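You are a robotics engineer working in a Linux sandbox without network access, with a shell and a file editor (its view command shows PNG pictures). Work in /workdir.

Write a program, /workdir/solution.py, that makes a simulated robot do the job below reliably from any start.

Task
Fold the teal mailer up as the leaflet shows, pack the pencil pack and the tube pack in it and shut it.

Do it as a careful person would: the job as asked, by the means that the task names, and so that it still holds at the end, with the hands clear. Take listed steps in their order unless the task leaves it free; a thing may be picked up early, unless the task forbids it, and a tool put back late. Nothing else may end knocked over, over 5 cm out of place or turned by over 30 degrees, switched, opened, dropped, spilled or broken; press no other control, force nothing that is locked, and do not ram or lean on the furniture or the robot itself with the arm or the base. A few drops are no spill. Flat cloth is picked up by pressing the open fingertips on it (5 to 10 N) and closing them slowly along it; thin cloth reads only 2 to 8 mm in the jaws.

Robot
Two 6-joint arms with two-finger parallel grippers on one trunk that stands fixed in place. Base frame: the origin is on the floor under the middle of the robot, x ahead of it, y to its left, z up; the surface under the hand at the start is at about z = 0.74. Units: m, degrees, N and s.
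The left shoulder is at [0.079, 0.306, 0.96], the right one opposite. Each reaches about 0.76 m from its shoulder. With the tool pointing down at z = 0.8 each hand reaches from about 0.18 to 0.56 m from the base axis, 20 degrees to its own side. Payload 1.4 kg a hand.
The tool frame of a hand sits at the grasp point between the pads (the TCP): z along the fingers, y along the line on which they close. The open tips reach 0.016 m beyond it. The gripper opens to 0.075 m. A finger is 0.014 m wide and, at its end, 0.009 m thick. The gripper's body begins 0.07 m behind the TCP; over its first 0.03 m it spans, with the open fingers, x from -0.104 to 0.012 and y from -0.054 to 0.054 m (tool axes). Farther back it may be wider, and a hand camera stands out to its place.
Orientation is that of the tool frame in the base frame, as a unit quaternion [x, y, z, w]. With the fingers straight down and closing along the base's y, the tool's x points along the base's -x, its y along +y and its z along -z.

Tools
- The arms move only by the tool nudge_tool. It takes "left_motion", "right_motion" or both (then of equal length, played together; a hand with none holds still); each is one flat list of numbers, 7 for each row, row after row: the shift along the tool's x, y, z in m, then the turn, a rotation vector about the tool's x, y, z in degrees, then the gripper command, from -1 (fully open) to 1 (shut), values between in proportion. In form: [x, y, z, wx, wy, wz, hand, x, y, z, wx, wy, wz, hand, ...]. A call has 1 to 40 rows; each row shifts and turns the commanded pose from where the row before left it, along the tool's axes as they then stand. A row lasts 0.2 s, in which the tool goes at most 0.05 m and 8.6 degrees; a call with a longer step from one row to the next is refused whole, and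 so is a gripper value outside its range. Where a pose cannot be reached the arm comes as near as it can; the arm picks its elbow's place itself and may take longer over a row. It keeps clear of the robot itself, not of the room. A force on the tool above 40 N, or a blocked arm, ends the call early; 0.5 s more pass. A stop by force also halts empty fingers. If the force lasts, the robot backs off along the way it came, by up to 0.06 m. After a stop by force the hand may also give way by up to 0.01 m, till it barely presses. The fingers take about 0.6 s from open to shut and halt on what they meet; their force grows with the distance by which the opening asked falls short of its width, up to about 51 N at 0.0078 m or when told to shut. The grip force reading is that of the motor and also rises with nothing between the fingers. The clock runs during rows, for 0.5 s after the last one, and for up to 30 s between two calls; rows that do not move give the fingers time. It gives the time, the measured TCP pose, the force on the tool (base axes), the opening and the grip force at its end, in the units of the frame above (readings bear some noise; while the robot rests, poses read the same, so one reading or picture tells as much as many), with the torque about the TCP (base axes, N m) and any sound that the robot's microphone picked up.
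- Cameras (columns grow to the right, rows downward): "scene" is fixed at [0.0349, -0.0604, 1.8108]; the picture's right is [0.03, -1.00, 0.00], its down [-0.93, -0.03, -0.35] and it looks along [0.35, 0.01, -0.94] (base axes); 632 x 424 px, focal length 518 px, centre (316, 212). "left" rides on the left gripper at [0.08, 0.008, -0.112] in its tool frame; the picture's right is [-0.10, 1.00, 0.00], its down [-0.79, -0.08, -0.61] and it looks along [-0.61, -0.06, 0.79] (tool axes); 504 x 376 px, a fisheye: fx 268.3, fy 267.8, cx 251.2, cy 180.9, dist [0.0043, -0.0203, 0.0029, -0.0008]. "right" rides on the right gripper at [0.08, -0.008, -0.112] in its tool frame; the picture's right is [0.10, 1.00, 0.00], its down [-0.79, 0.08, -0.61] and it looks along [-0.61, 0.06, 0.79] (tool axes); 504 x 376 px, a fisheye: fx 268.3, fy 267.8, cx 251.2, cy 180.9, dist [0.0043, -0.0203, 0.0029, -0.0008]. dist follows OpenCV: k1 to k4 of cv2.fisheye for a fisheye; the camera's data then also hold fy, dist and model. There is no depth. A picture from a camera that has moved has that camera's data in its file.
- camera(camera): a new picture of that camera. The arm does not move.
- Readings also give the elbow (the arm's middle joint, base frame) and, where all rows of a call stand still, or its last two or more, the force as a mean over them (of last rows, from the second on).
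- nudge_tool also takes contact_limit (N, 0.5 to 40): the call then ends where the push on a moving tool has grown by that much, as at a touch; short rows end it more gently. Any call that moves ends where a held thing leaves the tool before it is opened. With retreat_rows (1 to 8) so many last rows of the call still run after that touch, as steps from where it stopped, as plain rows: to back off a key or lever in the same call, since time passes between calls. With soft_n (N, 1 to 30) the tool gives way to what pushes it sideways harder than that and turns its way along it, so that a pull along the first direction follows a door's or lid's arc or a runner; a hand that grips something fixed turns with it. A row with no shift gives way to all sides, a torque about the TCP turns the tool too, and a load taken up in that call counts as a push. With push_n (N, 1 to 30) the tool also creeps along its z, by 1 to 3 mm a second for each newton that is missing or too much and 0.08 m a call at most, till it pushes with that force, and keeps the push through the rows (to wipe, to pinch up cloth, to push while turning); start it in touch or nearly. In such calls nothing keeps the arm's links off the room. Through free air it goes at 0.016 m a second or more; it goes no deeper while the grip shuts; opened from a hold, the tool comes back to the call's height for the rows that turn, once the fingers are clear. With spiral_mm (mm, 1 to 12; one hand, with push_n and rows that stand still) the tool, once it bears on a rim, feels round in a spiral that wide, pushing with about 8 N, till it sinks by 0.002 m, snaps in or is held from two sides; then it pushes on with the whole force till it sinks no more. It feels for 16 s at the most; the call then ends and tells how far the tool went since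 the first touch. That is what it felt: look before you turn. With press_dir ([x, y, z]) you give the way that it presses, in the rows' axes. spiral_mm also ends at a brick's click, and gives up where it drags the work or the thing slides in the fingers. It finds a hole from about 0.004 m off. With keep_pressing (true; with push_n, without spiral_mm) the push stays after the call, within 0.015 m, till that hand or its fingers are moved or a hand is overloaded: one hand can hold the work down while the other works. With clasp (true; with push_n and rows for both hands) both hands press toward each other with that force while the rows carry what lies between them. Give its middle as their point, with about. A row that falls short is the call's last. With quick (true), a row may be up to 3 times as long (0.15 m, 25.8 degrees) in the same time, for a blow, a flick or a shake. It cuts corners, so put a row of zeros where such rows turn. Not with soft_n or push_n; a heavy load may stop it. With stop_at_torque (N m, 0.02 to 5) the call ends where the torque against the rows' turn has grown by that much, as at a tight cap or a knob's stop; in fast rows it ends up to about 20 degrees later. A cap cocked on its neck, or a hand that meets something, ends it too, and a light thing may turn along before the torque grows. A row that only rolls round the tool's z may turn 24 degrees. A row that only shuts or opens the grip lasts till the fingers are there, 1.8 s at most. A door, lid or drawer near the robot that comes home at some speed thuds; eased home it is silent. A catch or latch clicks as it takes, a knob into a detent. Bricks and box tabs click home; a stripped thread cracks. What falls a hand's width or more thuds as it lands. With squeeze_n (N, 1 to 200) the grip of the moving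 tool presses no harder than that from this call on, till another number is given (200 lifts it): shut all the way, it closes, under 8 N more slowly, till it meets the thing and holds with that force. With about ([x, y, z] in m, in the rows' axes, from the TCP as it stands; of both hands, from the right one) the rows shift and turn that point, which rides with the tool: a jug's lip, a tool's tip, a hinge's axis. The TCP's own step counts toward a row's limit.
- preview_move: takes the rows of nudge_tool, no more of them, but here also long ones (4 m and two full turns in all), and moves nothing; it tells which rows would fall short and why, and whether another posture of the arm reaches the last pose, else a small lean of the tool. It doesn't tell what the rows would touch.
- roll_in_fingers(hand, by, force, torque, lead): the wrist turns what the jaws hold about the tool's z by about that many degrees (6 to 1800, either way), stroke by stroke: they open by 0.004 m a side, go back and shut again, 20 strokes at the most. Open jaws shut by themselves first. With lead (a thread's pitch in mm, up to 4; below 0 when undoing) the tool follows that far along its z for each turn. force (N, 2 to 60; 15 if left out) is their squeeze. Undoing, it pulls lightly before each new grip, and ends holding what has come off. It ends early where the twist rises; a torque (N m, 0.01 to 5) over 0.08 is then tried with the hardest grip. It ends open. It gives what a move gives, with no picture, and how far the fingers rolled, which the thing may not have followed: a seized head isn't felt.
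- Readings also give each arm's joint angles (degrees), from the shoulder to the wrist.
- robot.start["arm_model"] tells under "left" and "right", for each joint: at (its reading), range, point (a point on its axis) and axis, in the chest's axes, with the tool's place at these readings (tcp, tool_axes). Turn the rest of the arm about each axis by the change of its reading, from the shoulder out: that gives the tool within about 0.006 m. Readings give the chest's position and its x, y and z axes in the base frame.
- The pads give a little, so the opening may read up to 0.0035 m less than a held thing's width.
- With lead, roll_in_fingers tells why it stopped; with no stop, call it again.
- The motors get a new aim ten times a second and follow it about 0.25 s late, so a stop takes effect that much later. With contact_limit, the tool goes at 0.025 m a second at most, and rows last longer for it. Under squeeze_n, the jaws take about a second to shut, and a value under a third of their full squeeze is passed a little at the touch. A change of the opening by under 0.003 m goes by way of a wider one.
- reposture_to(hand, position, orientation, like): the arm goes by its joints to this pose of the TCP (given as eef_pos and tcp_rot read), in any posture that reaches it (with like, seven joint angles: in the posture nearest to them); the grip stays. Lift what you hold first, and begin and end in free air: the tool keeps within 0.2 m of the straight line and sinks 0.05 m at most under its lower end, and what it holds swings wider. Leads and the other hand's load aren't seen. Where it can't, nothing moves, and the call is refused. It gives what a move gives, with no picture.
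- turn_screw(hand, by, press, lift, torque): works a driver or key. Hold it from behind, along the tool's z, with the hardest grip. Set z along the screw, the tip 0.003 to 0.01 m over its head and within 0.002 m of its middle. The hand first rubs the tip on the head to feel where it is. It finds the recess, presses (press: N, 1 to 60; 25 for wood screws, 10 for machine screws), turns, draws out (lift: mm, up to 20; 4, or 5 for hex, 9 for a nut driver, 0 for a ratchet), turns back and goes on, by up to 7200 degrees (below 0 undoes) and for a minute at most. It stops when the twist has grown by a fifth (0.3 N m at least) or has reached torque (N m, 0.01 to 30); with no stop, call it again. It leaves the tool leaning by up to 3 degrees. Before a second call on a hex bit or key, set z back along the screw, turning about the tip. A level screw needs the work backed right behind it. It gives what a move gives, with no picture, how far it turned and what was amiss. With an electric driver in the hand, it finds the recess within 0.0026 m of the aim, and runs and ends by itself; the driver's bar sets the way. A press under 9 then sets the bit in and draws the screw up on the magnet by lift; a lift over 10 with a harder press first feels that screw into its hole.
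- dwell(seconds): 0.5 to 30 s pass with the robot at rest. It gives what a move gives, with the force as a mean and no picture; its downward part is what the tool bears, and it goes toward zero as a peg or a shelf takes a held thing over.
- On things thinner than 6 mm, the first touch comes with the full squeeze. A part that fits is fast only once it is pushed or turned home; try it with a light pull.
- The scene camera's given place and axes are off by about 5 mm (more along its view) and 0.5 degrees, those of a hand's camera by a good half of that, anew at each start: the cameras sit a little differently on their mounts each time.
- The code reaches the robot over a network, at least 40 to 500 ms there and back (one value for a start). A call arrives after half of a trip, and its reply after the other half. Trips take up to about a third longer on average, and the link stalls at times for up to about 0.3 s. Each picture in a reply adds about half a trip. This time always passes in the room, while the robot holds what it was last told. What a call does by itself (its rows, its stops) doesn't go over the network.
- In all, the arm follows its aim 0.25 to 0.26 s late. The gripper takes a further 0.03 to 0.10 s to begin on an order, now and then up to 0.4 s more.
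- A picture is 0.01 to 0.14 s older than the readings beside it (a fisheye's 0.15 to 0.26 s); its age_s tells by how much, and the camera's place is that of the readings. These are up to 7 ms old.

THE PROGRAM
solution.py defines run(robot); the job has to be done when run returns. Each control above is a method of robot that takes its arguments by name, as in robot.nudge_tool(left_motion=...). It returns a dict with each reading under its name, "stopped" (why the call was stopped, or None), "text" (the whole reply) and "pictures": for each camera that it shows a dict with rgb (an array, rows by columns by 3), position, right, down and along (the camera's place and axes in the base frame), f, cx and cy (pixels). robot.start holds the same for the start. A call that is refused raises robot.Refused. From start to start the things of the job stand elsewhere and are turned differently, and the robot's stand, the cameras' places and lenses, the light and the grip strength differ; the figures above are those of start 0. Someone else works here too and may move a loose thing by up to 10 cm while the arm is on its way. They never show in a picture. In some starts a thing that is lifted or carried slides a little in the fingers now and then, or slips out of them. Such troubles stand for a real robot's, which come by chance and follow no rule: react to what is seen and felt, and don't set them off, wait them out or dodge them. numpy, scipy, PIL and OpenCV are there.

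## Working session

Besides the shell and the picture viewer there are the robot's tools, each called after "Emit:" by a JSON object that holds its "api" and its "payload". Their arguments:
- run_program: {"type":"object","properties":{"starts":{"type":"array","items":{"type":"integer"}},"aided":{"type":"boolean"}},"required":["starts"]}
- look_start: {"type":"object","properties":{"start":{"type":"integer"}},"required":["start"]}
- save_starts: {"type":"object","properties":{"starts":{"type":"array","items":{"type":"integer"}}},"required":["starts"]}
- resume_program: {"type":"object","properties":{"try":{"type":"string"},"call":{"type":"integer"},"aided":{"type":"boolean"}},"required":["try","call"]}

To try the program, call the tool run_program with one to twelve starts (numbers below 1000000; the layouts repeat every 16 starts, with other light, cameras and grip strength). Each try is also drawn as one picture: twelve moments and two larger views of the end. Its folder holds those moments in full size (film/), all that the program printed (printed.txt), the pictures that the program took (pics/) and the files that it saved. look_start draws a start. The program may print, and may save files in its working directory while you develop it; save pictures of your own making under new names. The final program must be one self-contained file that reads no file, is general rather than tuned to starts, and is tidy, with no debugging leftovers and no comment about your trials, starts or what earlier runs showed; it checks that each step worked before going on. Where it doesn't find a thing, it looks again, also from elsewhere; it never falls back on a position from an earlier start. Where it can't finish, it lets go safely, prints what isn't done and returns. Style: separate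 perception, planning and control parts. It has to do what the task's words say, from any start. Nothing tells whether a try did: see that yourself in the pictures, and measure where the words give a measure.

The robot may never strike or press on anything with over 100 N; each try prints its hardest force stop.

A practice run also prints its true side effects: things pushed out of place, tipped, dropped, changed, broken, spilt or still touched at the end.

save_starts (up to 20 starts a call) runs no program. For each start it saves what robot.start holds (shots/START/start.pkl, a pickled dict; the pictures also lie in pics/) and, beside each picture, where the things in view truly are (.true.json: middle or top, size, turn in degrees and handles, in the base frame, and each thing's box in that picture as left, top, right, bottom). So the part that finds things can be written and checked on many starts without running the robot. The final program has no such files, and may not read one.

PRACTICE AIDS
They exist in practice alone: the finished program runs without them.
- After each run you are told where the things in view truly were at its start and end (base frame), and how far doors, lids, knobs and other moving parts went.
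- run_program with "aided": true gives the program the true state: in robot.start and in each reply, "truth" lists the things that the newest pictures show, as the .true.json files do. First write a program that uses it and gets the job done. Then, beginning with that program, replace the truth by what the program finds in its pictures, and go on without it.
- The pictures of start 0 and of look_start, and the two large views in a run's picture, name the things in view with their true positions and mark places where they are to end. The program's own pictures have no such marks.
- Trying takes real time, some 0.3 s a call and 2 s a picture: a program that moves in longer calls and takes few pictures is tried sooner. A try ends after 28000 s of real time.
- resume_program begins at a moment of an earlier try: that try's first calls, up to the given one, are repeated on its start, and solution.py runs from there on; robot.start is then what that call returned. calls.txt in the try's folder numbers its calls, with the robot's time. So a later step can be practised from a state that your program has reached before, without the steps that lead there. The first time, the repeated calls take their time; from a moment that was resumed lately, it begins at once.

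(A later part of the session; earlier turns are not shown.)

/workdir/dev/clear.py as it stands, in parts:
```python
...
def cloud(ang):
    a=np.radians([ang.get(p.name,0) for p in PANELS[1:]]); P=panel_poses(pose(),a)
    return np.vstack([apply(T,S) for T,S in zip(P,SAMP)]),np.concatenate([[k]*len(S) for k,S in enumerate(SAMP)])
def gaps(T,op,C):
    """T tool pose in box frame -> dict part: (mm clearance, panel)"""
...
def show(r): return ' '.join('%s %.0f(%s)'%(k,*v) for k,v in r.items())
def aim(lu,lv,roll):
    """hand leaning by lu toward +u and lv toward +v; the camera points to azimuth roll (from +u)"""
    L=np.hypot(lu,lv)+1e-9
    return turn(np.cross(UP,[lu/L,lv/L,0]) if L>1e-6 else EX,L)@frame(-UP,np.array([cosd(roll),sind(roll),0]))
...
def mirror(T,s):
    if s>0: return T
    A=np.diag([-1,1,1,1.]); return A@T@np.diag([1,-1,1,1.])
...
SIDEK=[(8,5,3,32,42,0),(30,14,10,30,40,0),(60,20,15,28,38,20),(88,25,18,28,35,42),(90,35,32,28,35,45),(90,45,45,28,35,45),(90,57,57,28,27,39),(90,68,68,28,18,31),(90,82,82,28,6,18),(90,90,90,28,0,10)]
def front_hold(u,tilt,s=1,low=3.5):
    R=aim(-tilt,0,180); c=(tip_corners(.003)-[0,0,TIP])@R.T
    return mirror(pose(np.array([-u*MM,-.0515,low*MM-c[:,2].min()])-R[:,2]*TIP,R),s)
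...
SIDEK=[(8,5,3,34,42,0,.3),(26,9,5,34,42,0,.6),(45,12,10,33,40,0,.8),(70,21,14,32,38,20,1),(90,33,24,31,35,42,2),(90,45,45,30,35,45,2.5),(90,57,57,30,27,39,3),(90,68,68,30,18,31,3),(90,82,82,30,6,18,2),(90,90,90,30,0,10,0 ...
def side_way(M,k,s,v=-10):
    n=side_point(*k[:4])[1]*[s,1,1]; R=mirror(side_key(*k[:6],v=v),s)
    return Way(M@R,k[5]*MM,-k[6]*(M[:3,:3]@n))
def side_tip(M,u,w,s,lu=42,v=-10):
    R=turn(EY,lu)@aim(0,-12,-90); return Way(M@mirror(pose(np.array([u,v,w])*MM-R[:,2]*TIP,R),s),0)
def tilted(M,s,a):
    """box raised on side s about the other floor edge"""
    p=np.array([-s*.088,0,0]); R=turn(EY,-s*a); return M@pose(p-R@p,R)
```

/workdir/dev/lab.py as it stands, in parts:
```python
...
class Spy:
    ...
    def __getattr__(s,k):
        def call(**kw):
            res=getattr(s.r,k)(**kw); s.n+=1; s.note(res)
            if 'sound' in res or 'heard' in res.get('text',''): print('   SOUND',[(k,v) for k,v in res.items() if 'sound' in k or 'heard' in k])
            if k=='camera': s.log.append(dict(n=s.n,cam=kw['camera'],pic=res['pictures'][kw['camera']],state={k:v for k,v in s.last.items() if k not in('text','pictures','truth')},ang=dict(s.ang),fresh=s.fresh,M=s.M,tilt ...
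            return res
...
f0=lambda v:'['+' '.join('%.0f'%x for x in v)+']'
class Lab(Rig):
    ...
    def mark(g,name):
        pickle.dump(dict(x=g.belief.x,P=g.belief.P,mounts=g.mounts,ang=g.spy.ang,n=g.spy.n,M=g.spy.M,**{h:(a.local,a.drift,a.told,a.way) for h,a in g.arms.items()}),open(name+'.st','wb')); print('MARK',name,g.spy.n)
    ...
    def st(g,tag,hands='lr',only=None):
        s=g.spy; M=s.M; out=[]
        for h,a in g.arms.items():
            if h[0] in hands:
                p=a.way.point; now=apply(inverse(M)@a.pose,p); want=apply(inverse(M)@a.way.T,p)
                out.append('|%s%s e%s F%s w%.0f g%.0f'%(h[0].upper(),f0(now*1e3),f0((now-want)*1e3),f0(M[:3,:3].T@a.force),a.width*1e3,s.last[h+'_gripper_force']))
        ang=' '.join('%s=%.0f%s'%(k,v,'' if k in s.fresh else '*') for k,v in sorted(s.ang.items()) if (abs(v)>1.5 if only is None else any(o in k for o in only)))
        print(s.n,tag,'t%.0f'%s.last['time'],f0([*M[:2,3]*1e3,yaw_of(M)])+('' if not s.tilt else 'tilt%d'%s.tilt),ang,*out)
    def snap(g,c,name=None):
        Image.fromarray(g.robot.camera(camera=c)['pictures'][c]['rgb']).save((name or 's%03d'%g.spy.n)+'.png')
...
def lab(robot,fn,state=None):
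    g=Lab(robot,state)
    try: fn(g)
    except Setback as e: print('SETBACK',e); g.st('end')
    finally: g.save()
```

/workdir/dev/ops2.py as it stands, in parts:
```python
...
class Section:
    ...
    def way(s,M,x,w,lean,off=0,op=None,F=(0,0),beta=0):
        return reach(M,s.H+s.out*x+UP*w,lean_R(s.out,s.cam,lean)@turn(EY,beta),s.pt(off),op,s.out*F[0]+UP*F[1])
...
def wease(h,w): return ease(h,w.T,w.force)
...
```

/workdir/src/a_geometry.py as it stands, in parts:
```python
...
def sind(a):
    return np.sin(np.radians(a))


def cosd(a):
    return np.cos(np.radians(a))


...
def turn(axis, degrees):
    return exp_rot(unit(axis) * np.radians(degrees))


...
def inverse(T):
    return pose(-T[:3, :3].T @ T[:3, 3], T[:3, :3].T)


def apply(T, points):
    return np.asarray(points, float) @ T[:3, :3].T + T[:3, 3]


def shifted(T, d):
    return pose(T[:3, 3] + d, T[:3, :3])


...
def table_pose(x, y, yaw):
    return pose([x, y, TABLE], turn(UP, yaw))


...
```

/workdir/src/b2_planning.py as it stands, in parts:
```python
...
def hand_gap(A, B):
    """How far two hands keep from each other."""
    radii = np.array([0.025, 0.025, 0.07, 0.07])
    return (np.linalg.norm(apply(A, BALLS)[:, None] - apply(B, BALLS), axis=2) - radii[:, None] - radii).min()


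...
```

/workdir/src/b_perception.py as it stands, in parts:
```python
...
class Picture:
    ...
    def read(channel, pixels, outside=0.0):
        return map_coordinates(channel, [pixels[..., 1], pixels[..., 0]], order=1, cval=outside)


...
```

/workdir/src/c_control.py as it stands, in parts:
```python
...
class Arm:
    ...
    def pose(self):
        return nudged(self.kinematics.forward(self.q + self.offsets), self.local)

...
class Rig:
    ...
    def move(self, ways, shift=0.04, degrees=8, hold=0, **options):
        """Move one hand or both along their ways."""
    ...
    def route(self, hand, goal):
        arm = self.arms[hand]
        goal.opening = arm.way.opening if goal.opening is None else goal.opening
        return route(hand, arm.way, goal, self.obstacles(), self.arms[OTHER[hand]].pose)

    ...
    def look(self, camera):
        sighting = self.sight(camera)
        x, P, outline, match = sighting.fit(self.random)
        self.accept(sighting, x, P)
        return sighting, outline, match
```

View /workdir/tmp/m.png

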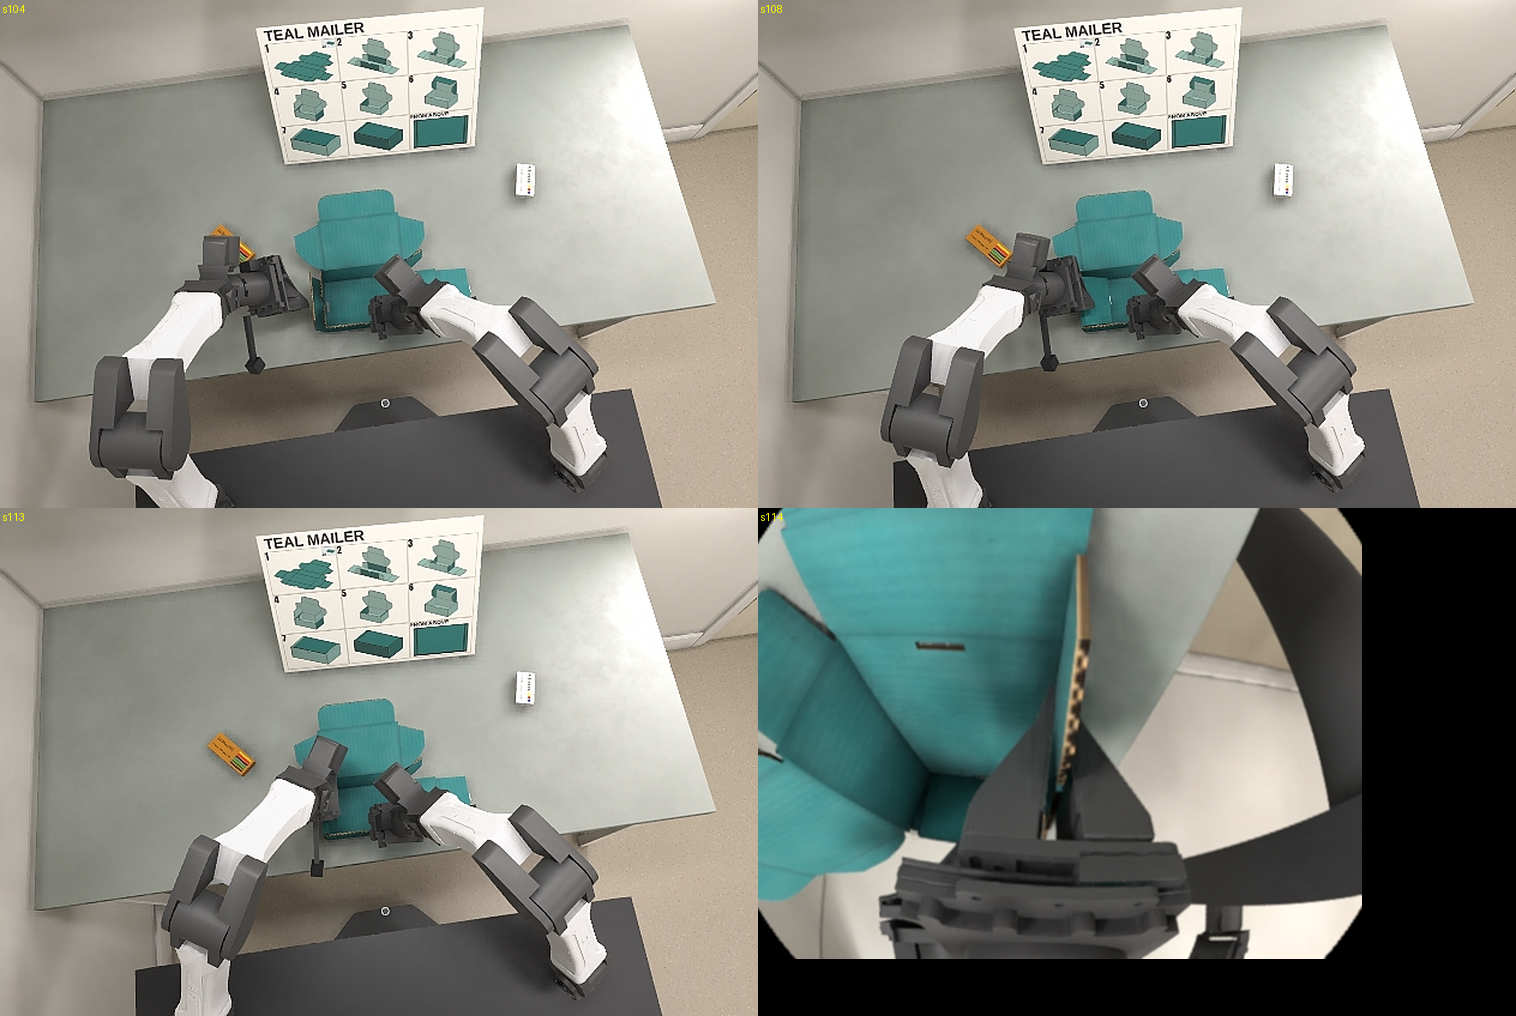

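```bash
cd /workdir; python3 - <<'EOF'
import re
s=open('dev/lab.py').read()
old=s[s.index("            if 'sound' in res"):s.index("            if k=='camera'")]
new="""            extra={a:b for a,b in res.items() if not a.startswith(('left_','right_','chest')) and a not in('time','text','pictures','truth','stopped')}
            if extra: print('   EXTRA',extra)
"""
open('dev/lab.py','w').write(s.replace(old,new))
EOF
cat > solution.py <<'EOF'
import sys; sys.path.insert(0,'/workdir/dev')
from clear import *
def job(g):
    s=-1; h,o='left','right'; only=('outer-','top-','inner-')
    M=g.M; k=SIDEK[-1]
    def at(gap,du=0,up=0):
        w=side_way(M,k,s); w.opening=gap; w.T=shifted(w.T,M[:3,0]*du*s+UP*up); return w
    g.move({h:at(.024)},hold=3,squeeze_n=200); g.st('open',h[0],only); print(g.spy.last['text'][-600:])
    g.move({h:at(0)},hold=3); g.st('hard',h[0],only); print(g.spy.last['text'][-300:])
    w=at(0); w.force=-UP*10; g.move({h:w},hold=1); g.st('down',h[0],only); print(g.spy.last['text'][-300:])
    g.move({h:at(.024)},hold=3); g.st('open',h[0],only); g.snap('right'); g.snap('left')
def run(robot): lab(robot,job,'/workdir/runs/051_start11/side.st')
EOF
```

```text
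(no output)
```

Emit:
{"api": "resume_program", "payload": {"try": "051_start11", "call": 114, "aided": true}}

```text
start 11: the program ran to its end; ended at 228 s after 6 calls; force stops 0; side effects: mailer front is still touched; mailer right front ear is still touched; mailer left inner is still touched; picture: runs/052_start11/film.png
truly, at the start (base frame, m): teal mailer middle [0.42, -0.096, 0.741], turned -115.0 degrees; pencil pack middle [0.562, 0.269, 0.748], turned -137.0 degrees; teal mailer inside top [0.424, -0.098, 0.743], turned -115.0 degrees; tube pack middle [0.618, -0.369, 0.748], turned 166.0 degrees; teal mailer right inner wall middle [0.343, -0.26, 0.741], turned to -0.0 degrees (shut 90.0, open 0.0); teal mailer right wall top middle [0.356, -0.232, 0.741], turned to -0.0 degrees (shut 90.0, open 0.0); teal mailer right outer wall middle [0.37, -0.202, 0.741], turned to -0.0 degrees (shut 90.0, open 0.0); teal mailer right back ear middle [0.446, -0.227, 0.741], turned to 0.0 degrees (shut 90.0, open 0.0); teal mailer right front ear middle [0.303, -0.159, 0.741], turned to -0.0 degrees (shut 90.0, open 0.0); teal mailer right lid wing middle [0.523, -0.253, 0.741], turned to 0.0 degrees (shut 90.0, open 0.0)
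truly, at the end (base frame, m): teal mailer middle [0.405, 0.004, 0.742], turned -91.0 degrees; pencil pack middle [0.562, 0.27, 0.748], turned -138.0 degrees; teal mailer inside top [0.409, 0.004, 0.743], turned -91.0 degrees; tube pack middle [0.618, -0.369, 0.748], turned 166.0 degrees; teal mailer left inner wall middle [0.406, 0.078, 0.777], turned to 101.3 degrees (shut 90.0, open 0.0); teal mailer left outer wall middle [0.407, 0.093, 0.771], turned to 88.8 degrees (shut 90.0, open 0.0); teal mailer left wall top middle [0.407, 0.091, 0.802], turned to 60.1 degrees (shut 90.0, open 0.0); teal mailer left front ear middle [0.377, 0.09, 0.77], turned to 89.4 degrees (shut 90.0, open 0.0); teal mailer right front ear middle [0.35, -0.102, 0.769], turned to -0.2 degrees (shut 90.0, open 0.0); teal mailer left back ear middle [0.44, 0.089, 0.772], turned to 89.2 degrees (shut 90.0, open 0.0); teal mailer front wall middle [0.353, 0.005, 0.77], turned to 89.1 degrees (shut 90.0, open 0.0); teal mailer right outer wall middle [0.402, -0.113, 0.742], turned to 0.8 degrees (shut 90.0, open 0.0); teal mailer right wall top middle [0.401, -0.146, 0.742], turned to 1.2 degrees (shut 90.0, open 0.0); teal mailer back wall middle [0.461, 0.003, 0.77], turned to 81.3 degrees (shut 90.0, open 0.0); teal mailer left lid wing middle [0.508, 0.1, 0.829], turned to 0.9 degrees (shut 90.0, open 0.0); teal mailer right back ear middle [0.472, -0.1, 0.767], turned to -38.7 degrees (shut 90.0, open 0.0)
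truly, parts that move: teal mailer right inner wall turns from 90 (shut) to 0 (open) degrees: -0 at the start, -0 to 0.4 on the way, 0.4 at the end; teal mailer right wall top turns from 90 (shut) to 0 (open) degrees: -0 at the start, -0 to 3.9 on the way, 1.2 at the end; teal mailer right outer wall turns from 90 (shut) to 0 (open) degrees: -0 at the start, -0 to 2.9 on the way, 0.8 at the end; teal mailer right back ear turns from 90 (shut) to 0 (open) degrees: 0 at the start, -42.2 to 0 on the way, -38.7 at the end; teal mailer right front ear turns from 90 (shut) to 0 (open) degrees: -0 at the start, -0.2 to -0 on the way, -0.2 at the end; teal mailer right lid wing turns from 90 (shut) to 0 (open) degrees: 0 at the start, 0 to 0 on the way, 0 at the end; teal mailer front wall turns from 90 (shut) to 0 (open) degrees: 90 at the start, 89.1 to 90 on the way, 89.1 at the end; teal mailer left front ear turns from 90 (shut) to 0 (open) degrees: 78.8 at the start, 78.8 to 90 on the way, 89.4 at the end
   EXTRA {"left joints allow a turn about the tool's z of": [60.0, -90.0]}
115 open t222 [405 3 -91] inner-=100 outer-=89 top-=64 |L[-76 -9 33] e[9 1 3] F[1 2 -0] w24 g0
angles: [32.0, 35.1, 0.0, 103.2, 27.9, 93.7, 28.8]
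left_elbow: [0.2071, 0.2097, 1.1783]
right_eef_pos: [0.3468, -0.0583, 0.7618]
right_tcp_rot: [-0.661, 0.716, 0.166, 0.152]
right_force: [-0.7, 0.1, 0.5]
right_mean force: [-0.04, -0.04, -0.1]
right_ft_torque: [0.04, 0.01, 0.01]
right_gripper_width: 0.0027
right_gripper_force: 50.8
right_joint angles: [35.6, 32.4, 0.0, 117.2, 14.6, 69.1, -46.9]
right_elbow: [0.1898, -0.2042, 1.1841]
left joints allow a turn about the tool's z of: [60.0, -90.0]
chest position: [0.0, -0.0001, 0.9599]
chest axes: [[1.0, 0.0, 0.0], [0.0, 1.0, 0.0], [0.0, 0.0, 1.0]]
   EXTRA {"left joints allow a turn about the tool's z of": [60.0, -90.0]}
116 hard t224 [405 3 -91] inner-=113 outer-=90 top-=67 |L[-78 -9 32] e[7 1 2] F[2 1 1] w8 g50
t_gripper_force: 50.9
right_joint angles: [35.6, 32.4, 0.0, 117.1, 14.6, 69.1, -46.9]
right_elbow: [0.1898, -0.2042, 1.1841]
left joints allow a turn about the tool's z of: [60.0, -90.0]
chest position: [-0.0001, -0.0001, 0.9599]
chest axes: [[1.0, 0.0, 0.0001], [0.0, 1.0, 0.0], [-0.0001, 0.0, 1.0]]
   EXTRA {"left joints allow a turn about the tool's z of": [50.0, -90.0]}
117 down t226 [405 3 -91] inner-=113 outer-=90 top-=67 |L[-78 -11 30] e[7 -1 0] F[2 2 8] w8 g51
er_force: 51.2
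right_joint angles: [35.7, 32.4, 0.0, 117.1, 14.6, 69.2, -46.9]
right_elbow: [0.1898, -0.2042, 1.1841]
left joints allow a turn about the tool's z of: [50.0, -90.0]
chest position: [-0.0001, -0.0002, 0.9599]
chest axes: [[1.0, 0.0, 0.0001], [0.0, 1.0, 0.0001], [-0.0001, -0.0001, 1.0]]
   EXTRA {"left joints allow a turn about the tool's z of": [60.0, -90.0]}
118 open t228 [405 4 -91] inner-=101 outer-=89 top-=60 |L[-75 -11 32] e[9 -1 2] F[1 1 -0] w24 g0
   EXTRA {'taken': ''}
   EXTRA {'taken': ''}
```

```bash
cd /workdir; python3 - <<'EOF'
import sys; sys.path.insert(0,'/workdir/dev')
from clear import *
for run in ('051_start11','052_start11','046_start11'):
    d=pickle.load(open(f'runs/{run}/log.pkl','rb')); print(run)
    for h,told,read,F,drift,Fw in d['flex']:
        if h==('left' if run[:3]=='046' else 'right'): print(f0((told[:3,3]-read[:3,3])*1e3),f0(read[:3,3]*1e3),F[:3].round(1),Fw.round(0))
EOF
```

```text
051_start11
[-25 -23 -27] [346 -60 760] [-2.3  0.  14.3] [ -0.  -0. -10.]
[-25 -23 -27] [346 -60 760] [-1.2  0.7 13.4] [ -0.  -0. -10.]
[1 2 0] [347 -62 770] [-0.5  2.   4. ] [0. 0. 0.]
[1 2 0] [347 -63 770] [ 1.6 -0.2  2.7] [0. 0. 0.]
[-23 -21 -24] [346 -59 761] [ 1.1 -1.7 10.4] [ -0.  -0. -10.]
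[-23 -21 -24] [346 -60 760] [-1.8 -2.9 12.5] [ -0.  -0. -10.]
[-23 -21 -24] [346 -60 760] [-1.5 -2.5 10.6] [ -0.  -0. -10.]
[-23 -21 -24] [346 -60 760] [-0.6 -2.5 10.7] [ -0.  -0. -10.]
[-23 -21 -24] [346 -60 760] [-2.  -2.5 10.4] [ -0.  -0. -10.]
[-23 -21 -24] [346 -60 760] [-0.5 -4.1 12.7] [ -0.  -0. -10.]
[-23 -21 -24] [346 -60 760] [-0.6 -2.1 11.7] [ -0.  -0. -10.]
[-23 -21 -24] [346 -60 760] [-0.2 -1.1 10.5] [ -0.  -0. -10.]
[-23 -21 -24] [346 -59 760] [-1.  -2.  10.2] [ -0.  -0. -10.]
[-23 -21 -24] [346 -59 760] [-0.1 -2.2 11.5] [ -0.  -0. -10.]
[-23 -21 -24] [346 -59 760] [-0.6 -2.  11.6] [ -0.  -0. -10.]
052_start11
[-24 -22 -25] [347 -58 762] [-0.7  0.1  0.5] [ -0.  -0. -10.]
[-24 -22 -25] [347 -58 762] [-0.5  1.9  2.9] [ -0.  -0. -10.]
[-24 -22 -25] [347 -58 762] [0.3 0.2 2.2] [ -0.  -0. -10.]
[-24 -23 -25] [347 -58 762] [-0.5  0.3  0.2] [ -0.  -0. -10.]
046_start11
[-4 -0 -5] [359 -12 798] [0.  0.  1.5] [0. 0. 0.]
[-6 4 -11] [355 -20 769] [-0.1  0.8  6.7] [ 0.  0. -1.]
[-36 49 -60] [352 -9 759] [ 3.2  0.5 21.8] [  0.   0. -20.]
[-36 49 -60] [352 -9 759] [ 1.5 -0.4 23.2] [  0.   0. -20.]
[-36 49 -60] [352 -9 759] [ 1.  -0.5 22.5] [  0.   0. -20.]
[-36 49 -60] [352 -9 759] [ 1.2  0.6 23.4] [  0.   0. -20.]
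[-36 49 -61] [352 -9 760] [ 1.4  0.9 23.1] [  0.   0. -20.]
[-36 50 -61] [352 -10 760] [ 1.  -1.1 19.3] [  0.   0. -20.]
[-37 50 -61] [352 -10 760] [ 1.1  0.8 20.5] [  0.   0. -20.]
[-36 50 -61] [352 -10 759] [ 1.  -0.2 20.6] [  0.   0. -20.]
[-37 51 -61] [353 -11 760] [ 0.1  0.5 21.9] [  0.   0. -20.]
[-37 51 -61] [353 -11 760] [ 1.   0.5 21.9] [  0.   0. -20.]
[-37 51 -61] [353 -11 760] [ 1.6  0.4 21.7] [  0.   0. -20.]
[-37 51 -61] [353 -11 760] [ 0.9  0.7 23.4] [  0.   0. -20.]
[-37 50 -61] [353 -10 760] [ 1.9  0.4 23.3] [  0.   0. -20.]
[-38 50 -61] [353 -10 760] [-0.4 -0.2 22.1] [  0.   0. -20.]
[-37 51 -61] [353 -11 760] [-0.2  1.  22.8] [  0.   0. -20.]
[-37 51 -61] [353 -10 760] [ 0.8  0.9 22.8] [  0.   0. -20.]
[-37 51 -61] [353 -10 760] [-0.2  1.7 22.1] [  0.   0. -20.]
[1 -5 13] [355 -20 866] [-0.5  0.1 -1.7] [0. 0. 0.]
[-5 1 3] [300 357 933] [ 1.9 -0.3  0.7] [0. 0. 0.]
```

```bash
cd /workdir; cat >> dev/clear.py <<'EOF'
def roll_way(M,s,lean,d=26,N=0,op=None,v=-10,lv=-12):
    """inner pad flat on the ridge, d mm from the tip; outer tip on the outer wall"""
    R=turn(EY,lean)@aim(0,lv,-90); sg=np.sign(R[0,1]); gap=(9.7+d*max(sind(lean),0))/cosd(lean)*MM
    ridge=np.array([81.3-1.5*cosd(lean),v,59.8+1.5*sind(lean)])*MM
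    return Way(M@mirror(pose(ridge-R@[0,-sg*gap/2,TIP-d*MM],R),s),gap if op is None else op,-UP*N)
EOF
python3 - <<'EOF'
s=open('/workdir/dev/lab.py').read()
s=s.replace("not a.startswith(('left_','right_','chest')) and a not in('time',","not a.startswith(('left_','right_','chest','left joints','right joints')) and a not in('taken','time',")
open('/workdir/dev/lab.py','w').write(s)
EOF
cat > solution.py <<'EOF'
import sys; sys.path.insert(0,'/workdir/dev')
from clear import *
def job(g):
    s=-1; h,o='left','right'; only=('outer-','top-','inner-','back'); M=g.M
    g.move({h:[side_way(M,k,s) for k in SIDEK[1:6]]},shift=.012,degrees=4); g.st('over','lr',only)
    w=roll_way(M,s,38); w.opening+=.008; w.force=-UP*2; g.move({h:w},shift=.006); g.st('flat','l',only)
    g.move({h:roll_way(M,s,38,N=3,op=0)},squeeze_n=20,hold=4); g.st('squeeze','lr',only)
    for l in (28,18,8,0,-6):
        g.move({h:roll_way(M,s,l,N=4,op=0)},degrees=3); g.st('roll %d'%l,'l',only)
    g.move({h:roll_way(M,s,0,op=0)},degrees=3); g.mark('rolled')
    g.move({h:roll_way(M,s,0,op=.028)},hold=3,squeeze_n=200); g.st('open','lr',only); print(g.spy.last['text'][:300]); g.mark('side')
def run(robot): lab(robot,job,'/workdir/runs/051_start11/under.st')
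EOF
python3 - <<'EOF'
import sys; sys.path.insert(0,'/workdir/dev')
from clear import *
M=table_pose(.404,.003,-92)
for l in (38,28,18,8,0):
    w=roll_way(M,-1,l); T=inverse(M)@w.T
    print(l,f0(apply(T,[0,0,TIP])*1e3),'%.0f'%(w.opening*1e3),'ease %.0f'%wease('left',w),show(gaps(T,w.opening,cloud({'front':90,'back':85,'lid':-45,'front ear-':90,'back ear-':90,'outer-':90,'top-':90,'inner-':90-l}))))
EOF
```

```text
38 [-77 -5 31] 33 ease 56 tip 0(inner-) finger 0(inner-) body 24(wing-) cam 74(outer-)
28 [-79 -5 32] 25 ease 61 tip 0(inner-) finger 0(inner-) body 26(wing-) cam 74(outer-)
18 [-81 -5 33] 19 ease 65 tip 0(inner-) finger 0(inner-) body 28(wing-) cam 76(outer-)
8 [-83 -5 34] 13 ease 61 tip 0(inner-) finger 0(inner-) body 31(wing-) cam 77(outer-)
0 [-85 -5 34] 10 ease 55 tip -0(outer-) finger -0(outer-) body 34(lid) cam 78(outer-)
```

Emit:
{"api": "resume_program", "payload": {"try": "051_start11", "call": 100, "aided": true}}

```text
start 11: the program ran to its end; ended at 224 s after 10 calls; force stops 0; side effects: mailer is still touched; mailer front is still touched; mailer right front ear is still touched; mailer left inner is still touched; picture: runs/053_start11/film.png
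truly, at the start (base frame, m): teal mailer middle [0.42, -0.096, 0.741], turned -115.0 degrees; pencil pack middle [0.562, 0.269, 0.748], turned -137.0 degrees; teal mailer inside top [0.424, -0.098, 0.743], turned -115.0 degrees; tube pack middle [0.618, -0.369, 0.748], turned 166.0 degrees; teal mailer right inner wall middle [0.343, -0.26, 0.741], turned to -0.0 degrees (shut 90.0, open 0.0); teal mailer right wall top middle [0.356, -0.232, 0.741], turned to -0.0 degrees (shut 90.0, open 0.0); teal mailer right outer wall middle [0.37, -0.202, 0.741], turned to -0.0 degrees (shut 90.0, open 0.0); teal mailer right back ear middle [0.446, -0.227, 0.741], turned to 0.0 degrees (shut 90.0, open 0.0); teal mailer right front ear middle [0.303, -0.159, 0.741], turned to -0.0 degrees (shut 90.0, open 0.0); teal mailer right lid wing middle [0.523, -0.253, 0.741], turned to 0.0 degrees (shut 90.0, open 0.0)
truly, at the end (base frame, m): teal mailer middle [0.405, 0.003, 0.741], turned -91.0 degrees; pencil pack middle [0.562, 0.27, 0.748], turned -138.0 degrees; teal mailer inside top [0.409, 0.003, 0.743], turned -91.0 degrees; tube pack middle [0.618, -0.369, 0.748], turned 166.0 degrees; teal mailer left wall top middle [0.407, 0.09, 0.801], turned to 70.3 degrees (shut 90.0, open 0.0); teal mailer left inner wall middle [0.407, 0.074, 0.777], turned to 83.6 degrees (shut 90.0, open 0.0); teal mailer left outer wall middle [0.407, 0.092, 0.771], turned to 88.0 degrees (shut 90.0, open 0.0); teal mailer left front ear middle [0.378, 0.089, 0.769], turned to 89.3 degrees (shut 90.0, open 0.0); teal mailer right front ear middle [0.35, -0.103, 0.769], turned to -0.1 degrees (shut 90.0, open 0.0); teal mailer left back ear middle [0.44, 0.088, 0.772], turned to 89.0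 degrees (shut 90.0, open 0.0); teal mailer front wall middle [0.353, 0.004, 0.77], turned to 89.3 degrees (shut 90.0, open 0.0); teal mailer right outer wall middle [0.402, -0.114, 0.742], turned to 0.9 degrees (shut 90.0, open 0.0); teal mailer right wall top middle [0.401, -0.147, 0.742], turned to 1.2 degrees (shut 90.0, open 0.0); teal mailer back wall middle [0.46, 0.002, 0.77], turned to 82.3 degrees (shut 90.0, open 0.0); teal mailer left lid wing middle [0.507, 0.099, 0.829], turned to 0.9 degrees (shut 90.0, open 0.0); teal mailer right back ear middle [0.472, -0.101, 0.767], turned to -38.7 degrees (shut 90.0, open 0.0)
truly, parts that move: teal mailer right inner wall turns from 90 (shut) to 0 (open) degrees: -0 at the start, -0 to 0.4 on the way, 0.4 at the end; teal mailer right wall top turns from 90 (shut) to 0 (open) degrees: -0 at the start, -0 to 3.9 on the way, 1.2 at the end; teal mailer right outer wall turns from 90 (shut) to 0 (open) degrees: -0 at the start, -0 to 2.9 on the way, 0.9 at the end; teal mailer right back ear turns from 90 (shut) to 0 (open) degrees: 0 at the start, -42.2 to 0 on the way, -38.7 at the end; teal mailer right front ear turns from 90 (shut) to 0 (open) degrees: -0 at the start, -0.1 to -0 on the way, -0.1 at the end; teal mailer right lid wing turns from 90 (shut) to 0 (open) degrees: 0 at the start, 0 to 0 on the way, 0 at the end; teal mailer front wall turns from 90 (shut) to 0 (open) degrees: 90 at the start, 89.2 to 90 on the way, 89.3 at the end; teal mailer left front ear turns from 90 (shut) to 0 (open) degrees: 78.8 at the start, 78.8 to 90.4 on the way, 89.3 at the end
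101 over t210 [405 3 -91] back=80 back ear+=-39 back ear-=90 inner-=20 outer-=90 top-=64 |L[-71 -10 55] e[1 1 2] F[-0 1 5] w45 g1 |R[58 -52 5] e[1 1 -1] F[4 -1 11] w2 g51
102 flat t212 [405 3 -91] back=81 back ear+=-39 back ear-=90 inner-=62 outer-=90 top-=69 |L[-75 -8 34] e[2 -3 4] F[1 -0 5] w40 g1
103 squeeze t213 [405 3 -91] back=81 back ear+=-39 back ear-=89 inner-=62 outer-=88 top-=81 |L[-75 -9 33] e[2 -3 2] F[-0 -1 6] w30 g18 |R[57 -52 5] e[1 1 -1] F[3 -0 11] w2 g51
104 roll 28 t215 [405 3 -91] back=81 back ear+=-39 back ear-=89 inner-=70 outer-=88 top-=84 |L[-75 -9 35] e[4 -3 3] F[-0 0 5] w23 g18
105 roll 18 t217 [405 3 -91] back=82 back ear+=-39 back ear-=89 inner-=78 outer-=89 top-=85 |L[-77 -9 35] e[4 -4 2] F[-0 -1 5] w17 g20
106 roll 8 t218 [405 3 -91] back=82 back ear+=-39 back ear-=89 inner-=81 outer-=89 top-=85 |L[-76 -10 36] e[7 -5 2] F[-1 -2 6] w15 g18
107 roll 0 t219 [405 3 -91] back=82 back ear+=-39 back ear-=89 inner-=81 outer-=89 top-=85 |L[-76 -11 37] e[9 -5 3] F[-1 -2 8] w15 g17
108 roll -6 t221 [405 3 -91] back=82 back ear+=-39 back ear-=93 inner-=86 outer-=90 top-=80 |L[-75 -11 37] e[13 -6 2] F[-1 -3 7] w16 g21
MARK rolled 109
110 open t224 [405 3 -91] back=82 back ear+=-39 back ear-=89 inner-=84 outer-=88 top-=70 |L[-78 -8 40] e[7 -3 5] F[3 1 1] w29 g1 |R[57 -52 5] e[1 1 -1] F[1 -1 12] w2 g51
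time: 223.9
left_eef_pos: [0.3948, 0.0818, 0.7959]
left_tcp_rot: [0.028, 0.993, -0.032, 0.114]
left_force: [0.6, -2.8, 1.0]
left_mean force: [-0.14, -1.72, 1.04]
left_ft_torque: [-0.02, 0.06, 0.0]
left_gripper_width: 0.0286
left_gripper_force: 0.8
left_joint angles: [31.5, 34.8, 0.0, 102.0, 30.0, 93
MARK side 110
```

```bash
cd /workdir
cat >> dev/clear.py <<'EOF'
def ear_grip(M,s,th,op,up=0,F=0,r=24,w=40,lv=-25):
    """jaws astride the back ear, the back wall at th"""
    A=turn(EX,th-90); R=A@aim(0,lv,-90); p=np.array([85,51.5,1.5])*MM+A@[0,-r*MM,w*MM]+UP*up
    return Way(M@mirror(pose(p-R[:,2]*TIP,R),s),op,M[:3,:3]@np.array([0,-.5*F,-F]))
def restand(g,h,s,only=None):
    M=g.M; th=g.spy.ang['back']
    g.move({h:g.route(h,ear_grip(M,s,th,.034,.045))}); g.look(h); M=g.M
    g.move({h:[ear_grip(M,s,th,.034),ear_grip(M,s,th,0)]},shift=.012,hold=2); g.st('ear grip',h[0],only)
    g.move({h:[ear_grip(M,s,93,0,F=3)]},degrees=3); g.st('stood',h[0],only)
    g.move({h:[ear_grip(M,s,90,0),ear_grip(M,s,90,.03)]},hold=2)
    g.move({h:ear_grip(M,s,90,.03,.045)},shift=.02); g.st('let go',h[0],only)
EOF
cat > solution.py <<'EOF'
import sys; sys.path.insert(0,'/workdir/dev')
from clear import *
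def job(g):
    s=-1; h,o='left','right'; only=('ear-','outer-','top-','inner-','back')
    restand(g,h,s,only); M=g.M
    g.move({h:g.route(h,side_tip(M,240,60,s))}); g.look(h); M=g.M; held=inverse(M)@g.arms[o].way.T
    g.move({h:side_tip(M,228,14,s)},shift=.015)
    g.move({o:[Way(M@held,0),Way(tilted(M,s,9)@held,0)]},degrees=3); g.st('tilt','lr',only)
    g.move({h:[side_tip(M,194,15,s),side_tip(M,188,22,s)]},shift=.012); g.st('under','l',only)
    g.move({o:[Way(M@held,0),Way(M@held,0,-UP*10)]},degrees=3); g.st('down','lr',only); g.mark('under')
    only=only[1:]
    g.move({h:[side_way(M,k,s) for k in SIDEK[1:6]]},shift=.012,degrees=4); g.st('over','lr',only)
    for k in SIDEK[6:]:
        g.move({h:side_way(M,k,s)},shift=.012,degrees=4,**(dict(squeeze_n=8,hold=3) if k is SIDEK[-1] else {})); g.st('side %d %d'%k[:2],'l',only)
    g.move({h:Way(g.arms[h].way.T,0)},hold=3); g.st('shut','l',only); g.mark('rolled')
    g.move({h:Way(g.arms[h].way.T,.028)},hold=3,squeeze_n=200); g.st('open','lr',only); g.mark('side')
def run(robot): lab(robot,job,'/workdir/runs/050_start11/ears.st')
EOF
python3 - <<'EOF'
import sys; sys.path.insert(0,'/workdir/dev')
from clear import *
M=table_pose(.404,.003,-92)
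for th,op,up in ((80,.034,.045),(80,.034,0),(80,.003,0),(93,.003,0)):
    w=ear_grip(M,-1,th,op,up); T=inverse(M)@w.T
    print(th,f0(apply(T,[0,0,TIP])*1e3),'ease %.0f'%wease('left',w),'%.0f'%(1e3*hand_gap(w.T,M@front_hold(58,25,-1))),show(gaps(T,w.opening,cloud({'front':90,'back':th,'lid':-45,'front ear-':80,'back ear-':90}))))
EOF
```

```text
80 [-85 35 90] ease 44 56 tip 28(back ear-) finger 36(back ear-) body 70(tuck) cam 119(tuck)
80 [-85 35 45] ease 52 42 tip 12(back) finger 9(lid) body 38(tuck) cam 76(front)
80 [-85 35 45] ease 52 42 tip -0(back ear-) finger -0(back ear-) body 38(tuck) cam 76(front)
93 [-85 25 40] ease 65 23 tip -0(back ear-) finger -0(back ear-) body 38(tuck) cam 59(front)
```

Emit:
{"api": "resume_program", "payload": {"try": "050_start11", "call": 94, "aided": true}}

```text
start 11: the program ran to its end; ended at 230 s after 19 calls; force stops 0; side effects: mailer front is still touched; mailer right front ear is still touched; mailer left inner is still touched; picture: runs/054_start11/film.png
truly, at the start (base frame, m): teal mailer middle [0.42, -0.096, 0.741], turned -115.0 degrees; pencil pack middle [0.562, 0.269, 0.748], turned -137.0 degrees; teal mailer inside top [0.424, -0.098, 0.743], turned -115.0 degrees; tube pack middle [0.618, -0.369, 0.748], turned 166.0 degrees; teal mailer right inner wall middle [0.343, -0.26, 0.741], turned to -0.0 degrees (shut 90.0, open 0.0); teal mailer right wall top middle [0.356, -0.232, 0.741], turned to -0.0 degrees (shut 90.0, open 0.0); teal mailer right outer wall middle [0.37, -0.202, 0.741], turned to -0.0 degrees (shut 90.0, open 0.0); teal mailer right back ear middle [0.446, -0.227, 0.741], turned to 0.0 degrees (shut 90.0, open 0.0); teal mailer right front ear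 middle [0.303, -0.159, 0.741], turned to -0.0 degrees (shut 90.0, open 0.0); teal mailer right lid wing middle [0.523, -0.253, 0.741], turned to 0.0 degrees (shut 90.0, open 0.0)
truly, at the end (base frame, m): teal mailer middle [0.405, 0.005, 0.741], turned -91.0 degrees; pencil pack middle [0.562, 0.27, 0.748], turned -138.0 degrees; teal mailer inside top [0.409, 0.005, 0.743], turned -91.0 degrees; tube pack middle [0.618, -0.369, 0.748], turned 166.0 degrees; teal mailer left wall top middle [0.407, 0.091, 0.801], turned to 72.6 degrees (shut 90.0, open 0.0); teal mailer left inner wall middle [0.406, 0.078, 0.775], turned to 88.1 degrees (shut 90.0, open 0.0); teal mailer left outer wall middle [0.407, 0.094, 0.771], turned to 88.6 degrees (shut 90.0, open 0.0); teal mailer left front ear middle [0.377, 0.09, 0.769], turned to 89.3 degrees (shut 90.0, open 0.0); teal mailer right front ear middle [0.351, -0.102, 0.769], turned to -0.2 degrees (shut 90.0, open 0.0); teal mailer left back ear middle [0.44, 0.089, 0.772], turned to 89.1 degrees (shut 90.0, open 0.0); teal mailer front wall middle [0.353, 0.006, 0.77], turned to 89.2 degrees (shut 90.0, open 0.0); teal mailer right outer wall middle [0.402, -0.113, 0.742], turned to 0.9 degrees (shut 90.0, open 0.0); teal mailer right wall top middle [0.402, -0.145, 0.743], turned to 1.3 degrees (shut 90.0, open 0.0); teal mailer back wall middle [0.461, 0.003, 0.77], turned to 81.3 degrees (shut 90.0, open 0.0); teal mailer left lid wing middle [0.508, 0.101, 0.829], turned to 0.9 degrees (shut 90.0, open 0.0); teal mailer right back ear middle [0.473, -0.099, 0.767], turned to -40.8 degrees (shut 90.0, open 0.0)
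truly, parts that move: teal mailer right inner wall turns from 90 (shut) to 0 (open) degrees: -0 at the start, -0 to 0.4 on the way, 0.4 at the end; teal mailer right wall top turns from 90 (shut) to 0 (open) degrees: -0 at the start, -0 to 5.1 on the way, 1.3 at the end; teal mailer right outer wall turns from 90 (shut) to 0 (open) degrees: -0 at the start, -0 to 3 on the way, 0.9 at the end; teal mailer right back ear turns from 90 (shut) to 0 (open) degrees: 0 at the start, -42.2 to 0 on the way, -40.8 at the end; teal mailer right front ear turns from 90 (shut) to 0 (open) degrees: -0 at the start, -0.2 to -0 on the way, -0.2 at the end; teal mailer right lid wing turns from 90 (shut) to 0 (open) degrees: 0 at the start, 0 to 1.1 on the way, 1.1 at the end; teal mailer front wall turns from 90 (shut) to 0 (open) degrees: 90 at the start, 89.2 to 90.3 on the way, 89.2 at the end; teal mailer left front ear turns from 90 (shut) to 0 (open) degrees: 78.8 at the start, 78.8 to 90 on the way, 89.3 at the end
   look left 152 0.82 local [2 0 0] [-0. -0. -0.]
97 ear grip t202 [403 3 -92] back=80 back ear+=-42* back ear-=89 front ear-=79 inner-=0 outer-=0 top-=0 |L[-85 34 43] e[0 -2 -2] F[1 1 2] w2 g51
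98 stood t203 [403 3 -92]tilt1 back=93 back ear+=-42* back ear-=89 front ear-=79 inner-=0 outer-=0 top-=0 |L[-83 24 39] e[2 -2 -1] F[1 3 3] w2 g51
100 let go t206 [403 3 -91] back=88 back ear+=-41 back ear-=67 front ear-=79 inner-=0* outer-=0 top-=0 |L[-86 29 85] e[-2 -1 -1] F[0 1 -1] w30 g0
   look left 324 0.94 local [1 -5 1] [-0.   0.1  0.2]
104 tilt t214 [404 2 -91]tilt8 back=88 back ear+=-41 back ear-=67 front ear-=79 inner-=0 outer-=0 top-=0 |L[-228 -15 13] e[1 -4 -1] F[0 -1 1] w0 g40 |R[57 -50 17] e[1 2 6] F[-1 -1 6] w2 g51
105 under t215 [404 2 -91]tilt8 back=88 back ear+=-41 back ear-=67 front ear-=79 inner-=2 outer-=4 top-=2 |L[-190 -13 21] e[-1 -2 -1] F[-1 2 -2] w0 g39
106 down t217 [404 4 -91] back=86 back ear+=-41 back ear-=67 front ear-=79 inner-=8 outer-=17 top-=9 |L[-189 -13 21] e[-2 -2 -1] F[-1 0 -2] w0 g39 |R[57 -52 5] e[-0 1 -1] F[4 -1 10] w2 g51
MARK under 106
107 over t221 [405 4 -91] back=80 back ear+=-41 back ear-=90 inner-=20 outer-=90 top-=67 |L[-74 -13 54] e[-3 -1 1] F[-2 -0 5] w45 g0 |R[57 -52 5] e[0 1 -1] F[2 -2 10] w2 g50
108 side 90 57 t222 [405 4 -91] back=81 back ear+=-41 back ear-=90 inner-=50 outer-=90 top-=69 |L[-72 -13 44] e[-1 -1 1] F[-0 -2 4] w39 g1
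109 side 90 68 t224 [405 5 -91] back=81 back ear+=-41 back ear-=89 inner-=78 outer-=88 top-=70 |L[-75 -13 36] e[-3 -1 -1] F[0 0 2] w31 g1
110 side 90 82 t225 [405 5 -91] back=81 back ear+=-41 back ear-=89 inner-=91 outer-=89 top-=76 |L[-77 -13 33] e[1 -1 2] F[-0 -2 3] w18 g0
111 side 90 90 t227 [405 5 -91] back=81 back ear+=-41 back ear-=89 inner-=94 outer-=89 top-=77 |L[-75 -13 33] e[8 -1 3] F[-1 -2 2] w14 g10
112 shut t229 [405 5 -91] back=81 back ear+=-41 back ear-=89 inner-=94 outer-=89 top-=76 |L[-75 -13 33] e[8 -1 3] F[-1 -2 2] w14 g10
MARK rolled 112
113 open t230 [405 5 -91] back=81 back ear+=-41 back ear-=89 inner-=88 outer-=89 top-=73 |L[-76 -13 33] e[7 -1 3] F[1 -2 2] w28 g0 |R[58 -52 5] e[0 1 -1] F[2 -1 10] w2 g51
MARK side 113
```

```bash
cd /workdir; cat > solution.py <<'EOF'
import sys; sys.path.insert(0,'/workdir/dev')
from clear import *
def job(g):
    s=-1; h,o='left','right'; only=('outer-','top-','inner-'); M=g.M; T=g.arms[h].way.T
    for S,N in ((14,3),(20,3),(28,3),(40,3),(16,12),(10,18),(6,22)):
        g.move({h:Way(T,0,-UP*N)},hold=4,squeeze_n=S); print([g.spy.ang[k] for k in only],end=''); g.st('S%d N%d'%(S,N),'l',('xx',))
    g.move({h:[Way(T,0),Way(T,.028)]},hold=3,squeeze_n=200); g.st('open','lr',only)
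def run(robot): lab(robot,job,'/workdir/runs/054_start11/rolled.st')
EOF
```

```text
(no output)
```

Emit:
{"api": "resume_program", "payload": {"try": "054_start11", "call": 112, "aided": true}}

```text
start 11: the program ran to its end; ended at 244 s after 8 calls; force stops 0; side effects: mailer front is still touched; mailer right front ear is still touched; picture: runs/055_start11/film.png
truly, at the start (base frame, m): teal mailer middle [0.42, -0.096, 0.741], turned -115.0 degrees; pencil pack middle [0.562, 0.269, 0.748], turned -137.0 degrees; teal mailer inside top [0.424, -0.098, 0.743], turned -115.0 degrees; tube pack middle [0.618, -0.369, 0.748], turned 166.0 degrees; teal mailer right inner wall middle [0.343, -0.26, 0.741], turned to -0.0 degrees (shut 90.0, open 0.0); teal mailer right wall top middle [0.356, -0.232, 0.741], turned to -0.0 degrees (shut 90.0, open 0.0); teal mailer right outer wall middle [0.37, -0.202, 0.741], turned to -0.0 degrees (shut 90.0, open 0.0); teal mailer right back ear middle [0.446, -0.227, 0.741], turned to 0.0 degrees (shut 90.0, open 0.0); teal mailer right front ear middle [0.303, -0.159, 0.741], turned to -0.0 degrees (shut 90.0, open 0.0); teal mailer right lid wing middle [0.523, -0.253, 0.741], turned to 0.0 degrees (shut 90.0, open 0.0)
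truly, at the end (base frame, m): teal mailer middle [0.405, 0.006, 0.742], turned -91.0 degrees; pencil pack middle [0.562, 0.27, 0.748], turned -138.0 degrees; teal mailer inside top [0.409, 0.006, 0.743], turned -91.0 degrees; tube pack middle [0.618, -0.369, 0.748], turned 166.0 degrees; teal mailer left front ear middle [0.377, 0.092, 0.769], turned to 89.5 degrees (shut 90.0, open 0.0); teal mailer left inner wall middle [0.406, 0.087, 0.773], turned to 105.8 degrees (shut 90.0, open 0.0); teal mailer left outer wall middle [0.406, 0.094, 0.771], turned to 89.7 degrees (shut 90.0, open 0.0); teal mailer left wall top middle [0.406, 0.091, 0.801], turned to 73.2 degrees (shut 90.0, open 0.0); teal mailer right front ear middle [0.351, -0.101, 0.769], turned to -0.3 degrees (shut 90.0, open 0.0); teal mailer left back ear middle [0.439, 0.09, 0.772], turned to 89.4 degrees (shut 90.0, open 0.0); teal mailer front wall middle [0.353, 0.007, 0.77], turned to 89.2 degrees (shut 90.0, open 0.0); teal mailer right outer wall middle [0.402, -0.112, 0.742], turned to 0.9 degrees (shut 90.0, open 0.0); teal mailer right wall top middle [0.402, -0.144, 0.743], turned to 1.3 degrees (shut 90.0, open 0.0); teal mailer back wall middle [0.46, 0.005, 0.77], turned to 81.8 degrees (shut 90.0, open 0.0); teal mailer right back ear middle [0.473, -0.097, 0.767], turned to -40.8 degrees (shut 90.0, open 0.0); teal mailer left lid wing middle [0.506, 0.102, 0.829], turned to 0.9 degrees (shut 90.0, open 0.0)
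truly, parts that move: teal mailer right inner wall turns from 90 (shut) to 0 (open) degrees: -0 at the start, -0 to 0.4 on the way, 0.3 at the end; teal mailer right wall top turns from 90 (shut) to 0 (open) degrees: -0 at the start, -0 to 5.2 on the way, 1.3 at the end; teal mailer right outer wall turns from 90 (shut) to 0 (open) degrees: -0 at the start, -0 to 3 on the way, 0.9 at the end; teal mailer right back ear turns from 90 (shut) to 0 (open) degrees: 0 at the start, -42.2 to 0 on the way, -40.8 at the end; teal mailer right front ear turns from 90 (shut) to 0 (open) degrees: -0 at the start, -0.3 to -0 on the way, -0.3 at the end; teal mailer right lid wing turns from 90 (shut) to 0 (open) degrees: 0 at the start, 0 to 1.1 on the way, 1.1 at the end; teal mailer front wall turns from 90 (shut) to 0 (open) degrees: 90 at the start, 89.2 to 90.3 on the way, 89.2 at the end; teal mailer left front ear turns from 90 (shut) to 0 (open) degrees: 78.8 at the start, 78.8 to 90 on the way, 89.5 at the end
[89.9, 68.7, 110.7]113 S14 N3 t230 [405 5 -91]  |L[-77 -13 33] e[6 -1 3] F[1 1 3] w9 g11
[90.0, 68.7, 111.3]114 S20 N3 t232 [405 5 -91]  |L[-77 -13 33] e[5 -1 3] F[1 1 3] w9 g19
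[90.0, 68.7, 111.3]115 S28 N3 t234 [405 5 -91]  |L[-77 -13 33] e[5 -1 3] F[2 0 3] w9 g25
[89.9, 68.8, 111.2]116 S40 N3 t235 [405 5 -91]  |L[-78 -13 33] e[5 -1 3] F[3 0 4] w8 g51
[90.0, 68.9, 111.1]117 S16 N12 t237 [405 5 -91]  |L[-77 -14 31] e[5 -2 1] F[1 2 11] w9 g18
[90.0, 69.6, 110.4]118 S10 N18 t239 [405 5 -91]  |L[-77 -15 30] e[5 -3 0] F[2 2 16] w9 g11
[89.8, 74.2, 106.0]119 S6 N22 t241 [405 6 -91]  |L[-78 -19 17] e[4 -7 -13] F[3 3 10] w9 g7
120 open t244 [405 6 -91] inner-=106 outer-=90 top-=73 |L[-77 -15 23] e[4 -3 -6] F[1 -0 -1] w28 g0 |R[57 -51 7] e[-2 3 1] F[1 -0 0] w3 g51
```

```bash
cd /workdir; python3 - <<'EOF'
import sys; sys.path.insert(0,'/workdir/dev')
from clear import *
for run in ('055_start11',):
    d=pickle.load(open(f'runs/{run}/log.pkl','rb')); print(run)
    for h,told,read,F,drift,Fw in d['flex']:
        print(h,f0((told[:3,3]-read[:3,3])*1e3),f0(read[:3,3]*1e3),F[:3].round(1),Fw.round(0))
EOF
grep -rn "EXTRA\|SOUND" runs/0*/printed.txt | cut -c1-200 | head
```

```text
055_start11
left [-5 8 -13] [390 83 789] [ 1.3 -1.   3.3] [-0. -0. -3.]
right [-25 -23 -26] [347 -57 762] [-1.1 -0.6  1. ] [ -0.  -0. -10.]
left [-5 8 -13] [390 84 789] [ 1.2 -1.1  3. ] [-0. -0. -3.]
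right [-25 -23 -26] [347 -57 762] [-1.2  0.   2.3] [ -0.  -0. -10.]
left [-5 8 -13] [390 84 789] [ 0.3 -1.6  3.3] [-0. -0. -3.]
right [-25 -23 -26] [347 -57 762] [-0.2  0.1  1.5] [ -0.  -0. -10.]
left [-5 8 -13] [390 84 789] [ 0.2 -2.8  3.8] [-0. -0. -3.]
right [-25 -23 -26] [347 -57 762] [-0.6  1.4  1.9] [ -0.  -0. -10.]
left [-23 21 -31] [389 84 787] [ 1.7 -1.3 11.3] [ -0.  -0. -12.]
right [-25 -23 -26] [347 -57 762] [0.  0.6 1.1] [ -0.  -0. -10.]
left [-35 29 -42] [388 84 786] [ 1.5 -1.9 15.8] [ -0.  -0. -18.]
right [-25 -23 -26] [347 -57 762] [ 0.  -0.4  0.7] [ -0.  -0. -10.]
left [-40 33 -37] [384 85 773] [ 3.1 -2.8 10. ] [ -0.  -0. -22.]
right [-25 -24 -26] [348 -56 762] [-0.4 -0.3  1.1] [ -0.  -0. -10.]
left [3 3 3] [388 84 780] [-0.2 -0.5 -1.4] [0. 0. 0.]
right [-25 -24 -26] [348 -56 762] [-0.1 -0.9  0.2] [ -0.  -0. -10.]
runs/052_start11/printed.txt:1:   EXTRA {"left joints allow a turn about the tool's z of": [60.0, -90.0]}
runs/052_start11/printed.txt:17:   EXTRA {"left joints allow a turn about the tool's z of": [60.0, -90.0]}
runs/052_start11/printed.txt:25:   EXTRA {"left joints allow a turn about the tool's z of": [50.0, -90.0]}
runs/052_start11/printed.txt:33:   EXTRA {"left joints allow a turn about the tool's z of": [60.0, -90.0]}
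runs/052_start11/printed.txt:35:   EXTRA {'taken': ''}
runs/052_start11/printed.txt:36:   EXTRA {'taken': ''}
```

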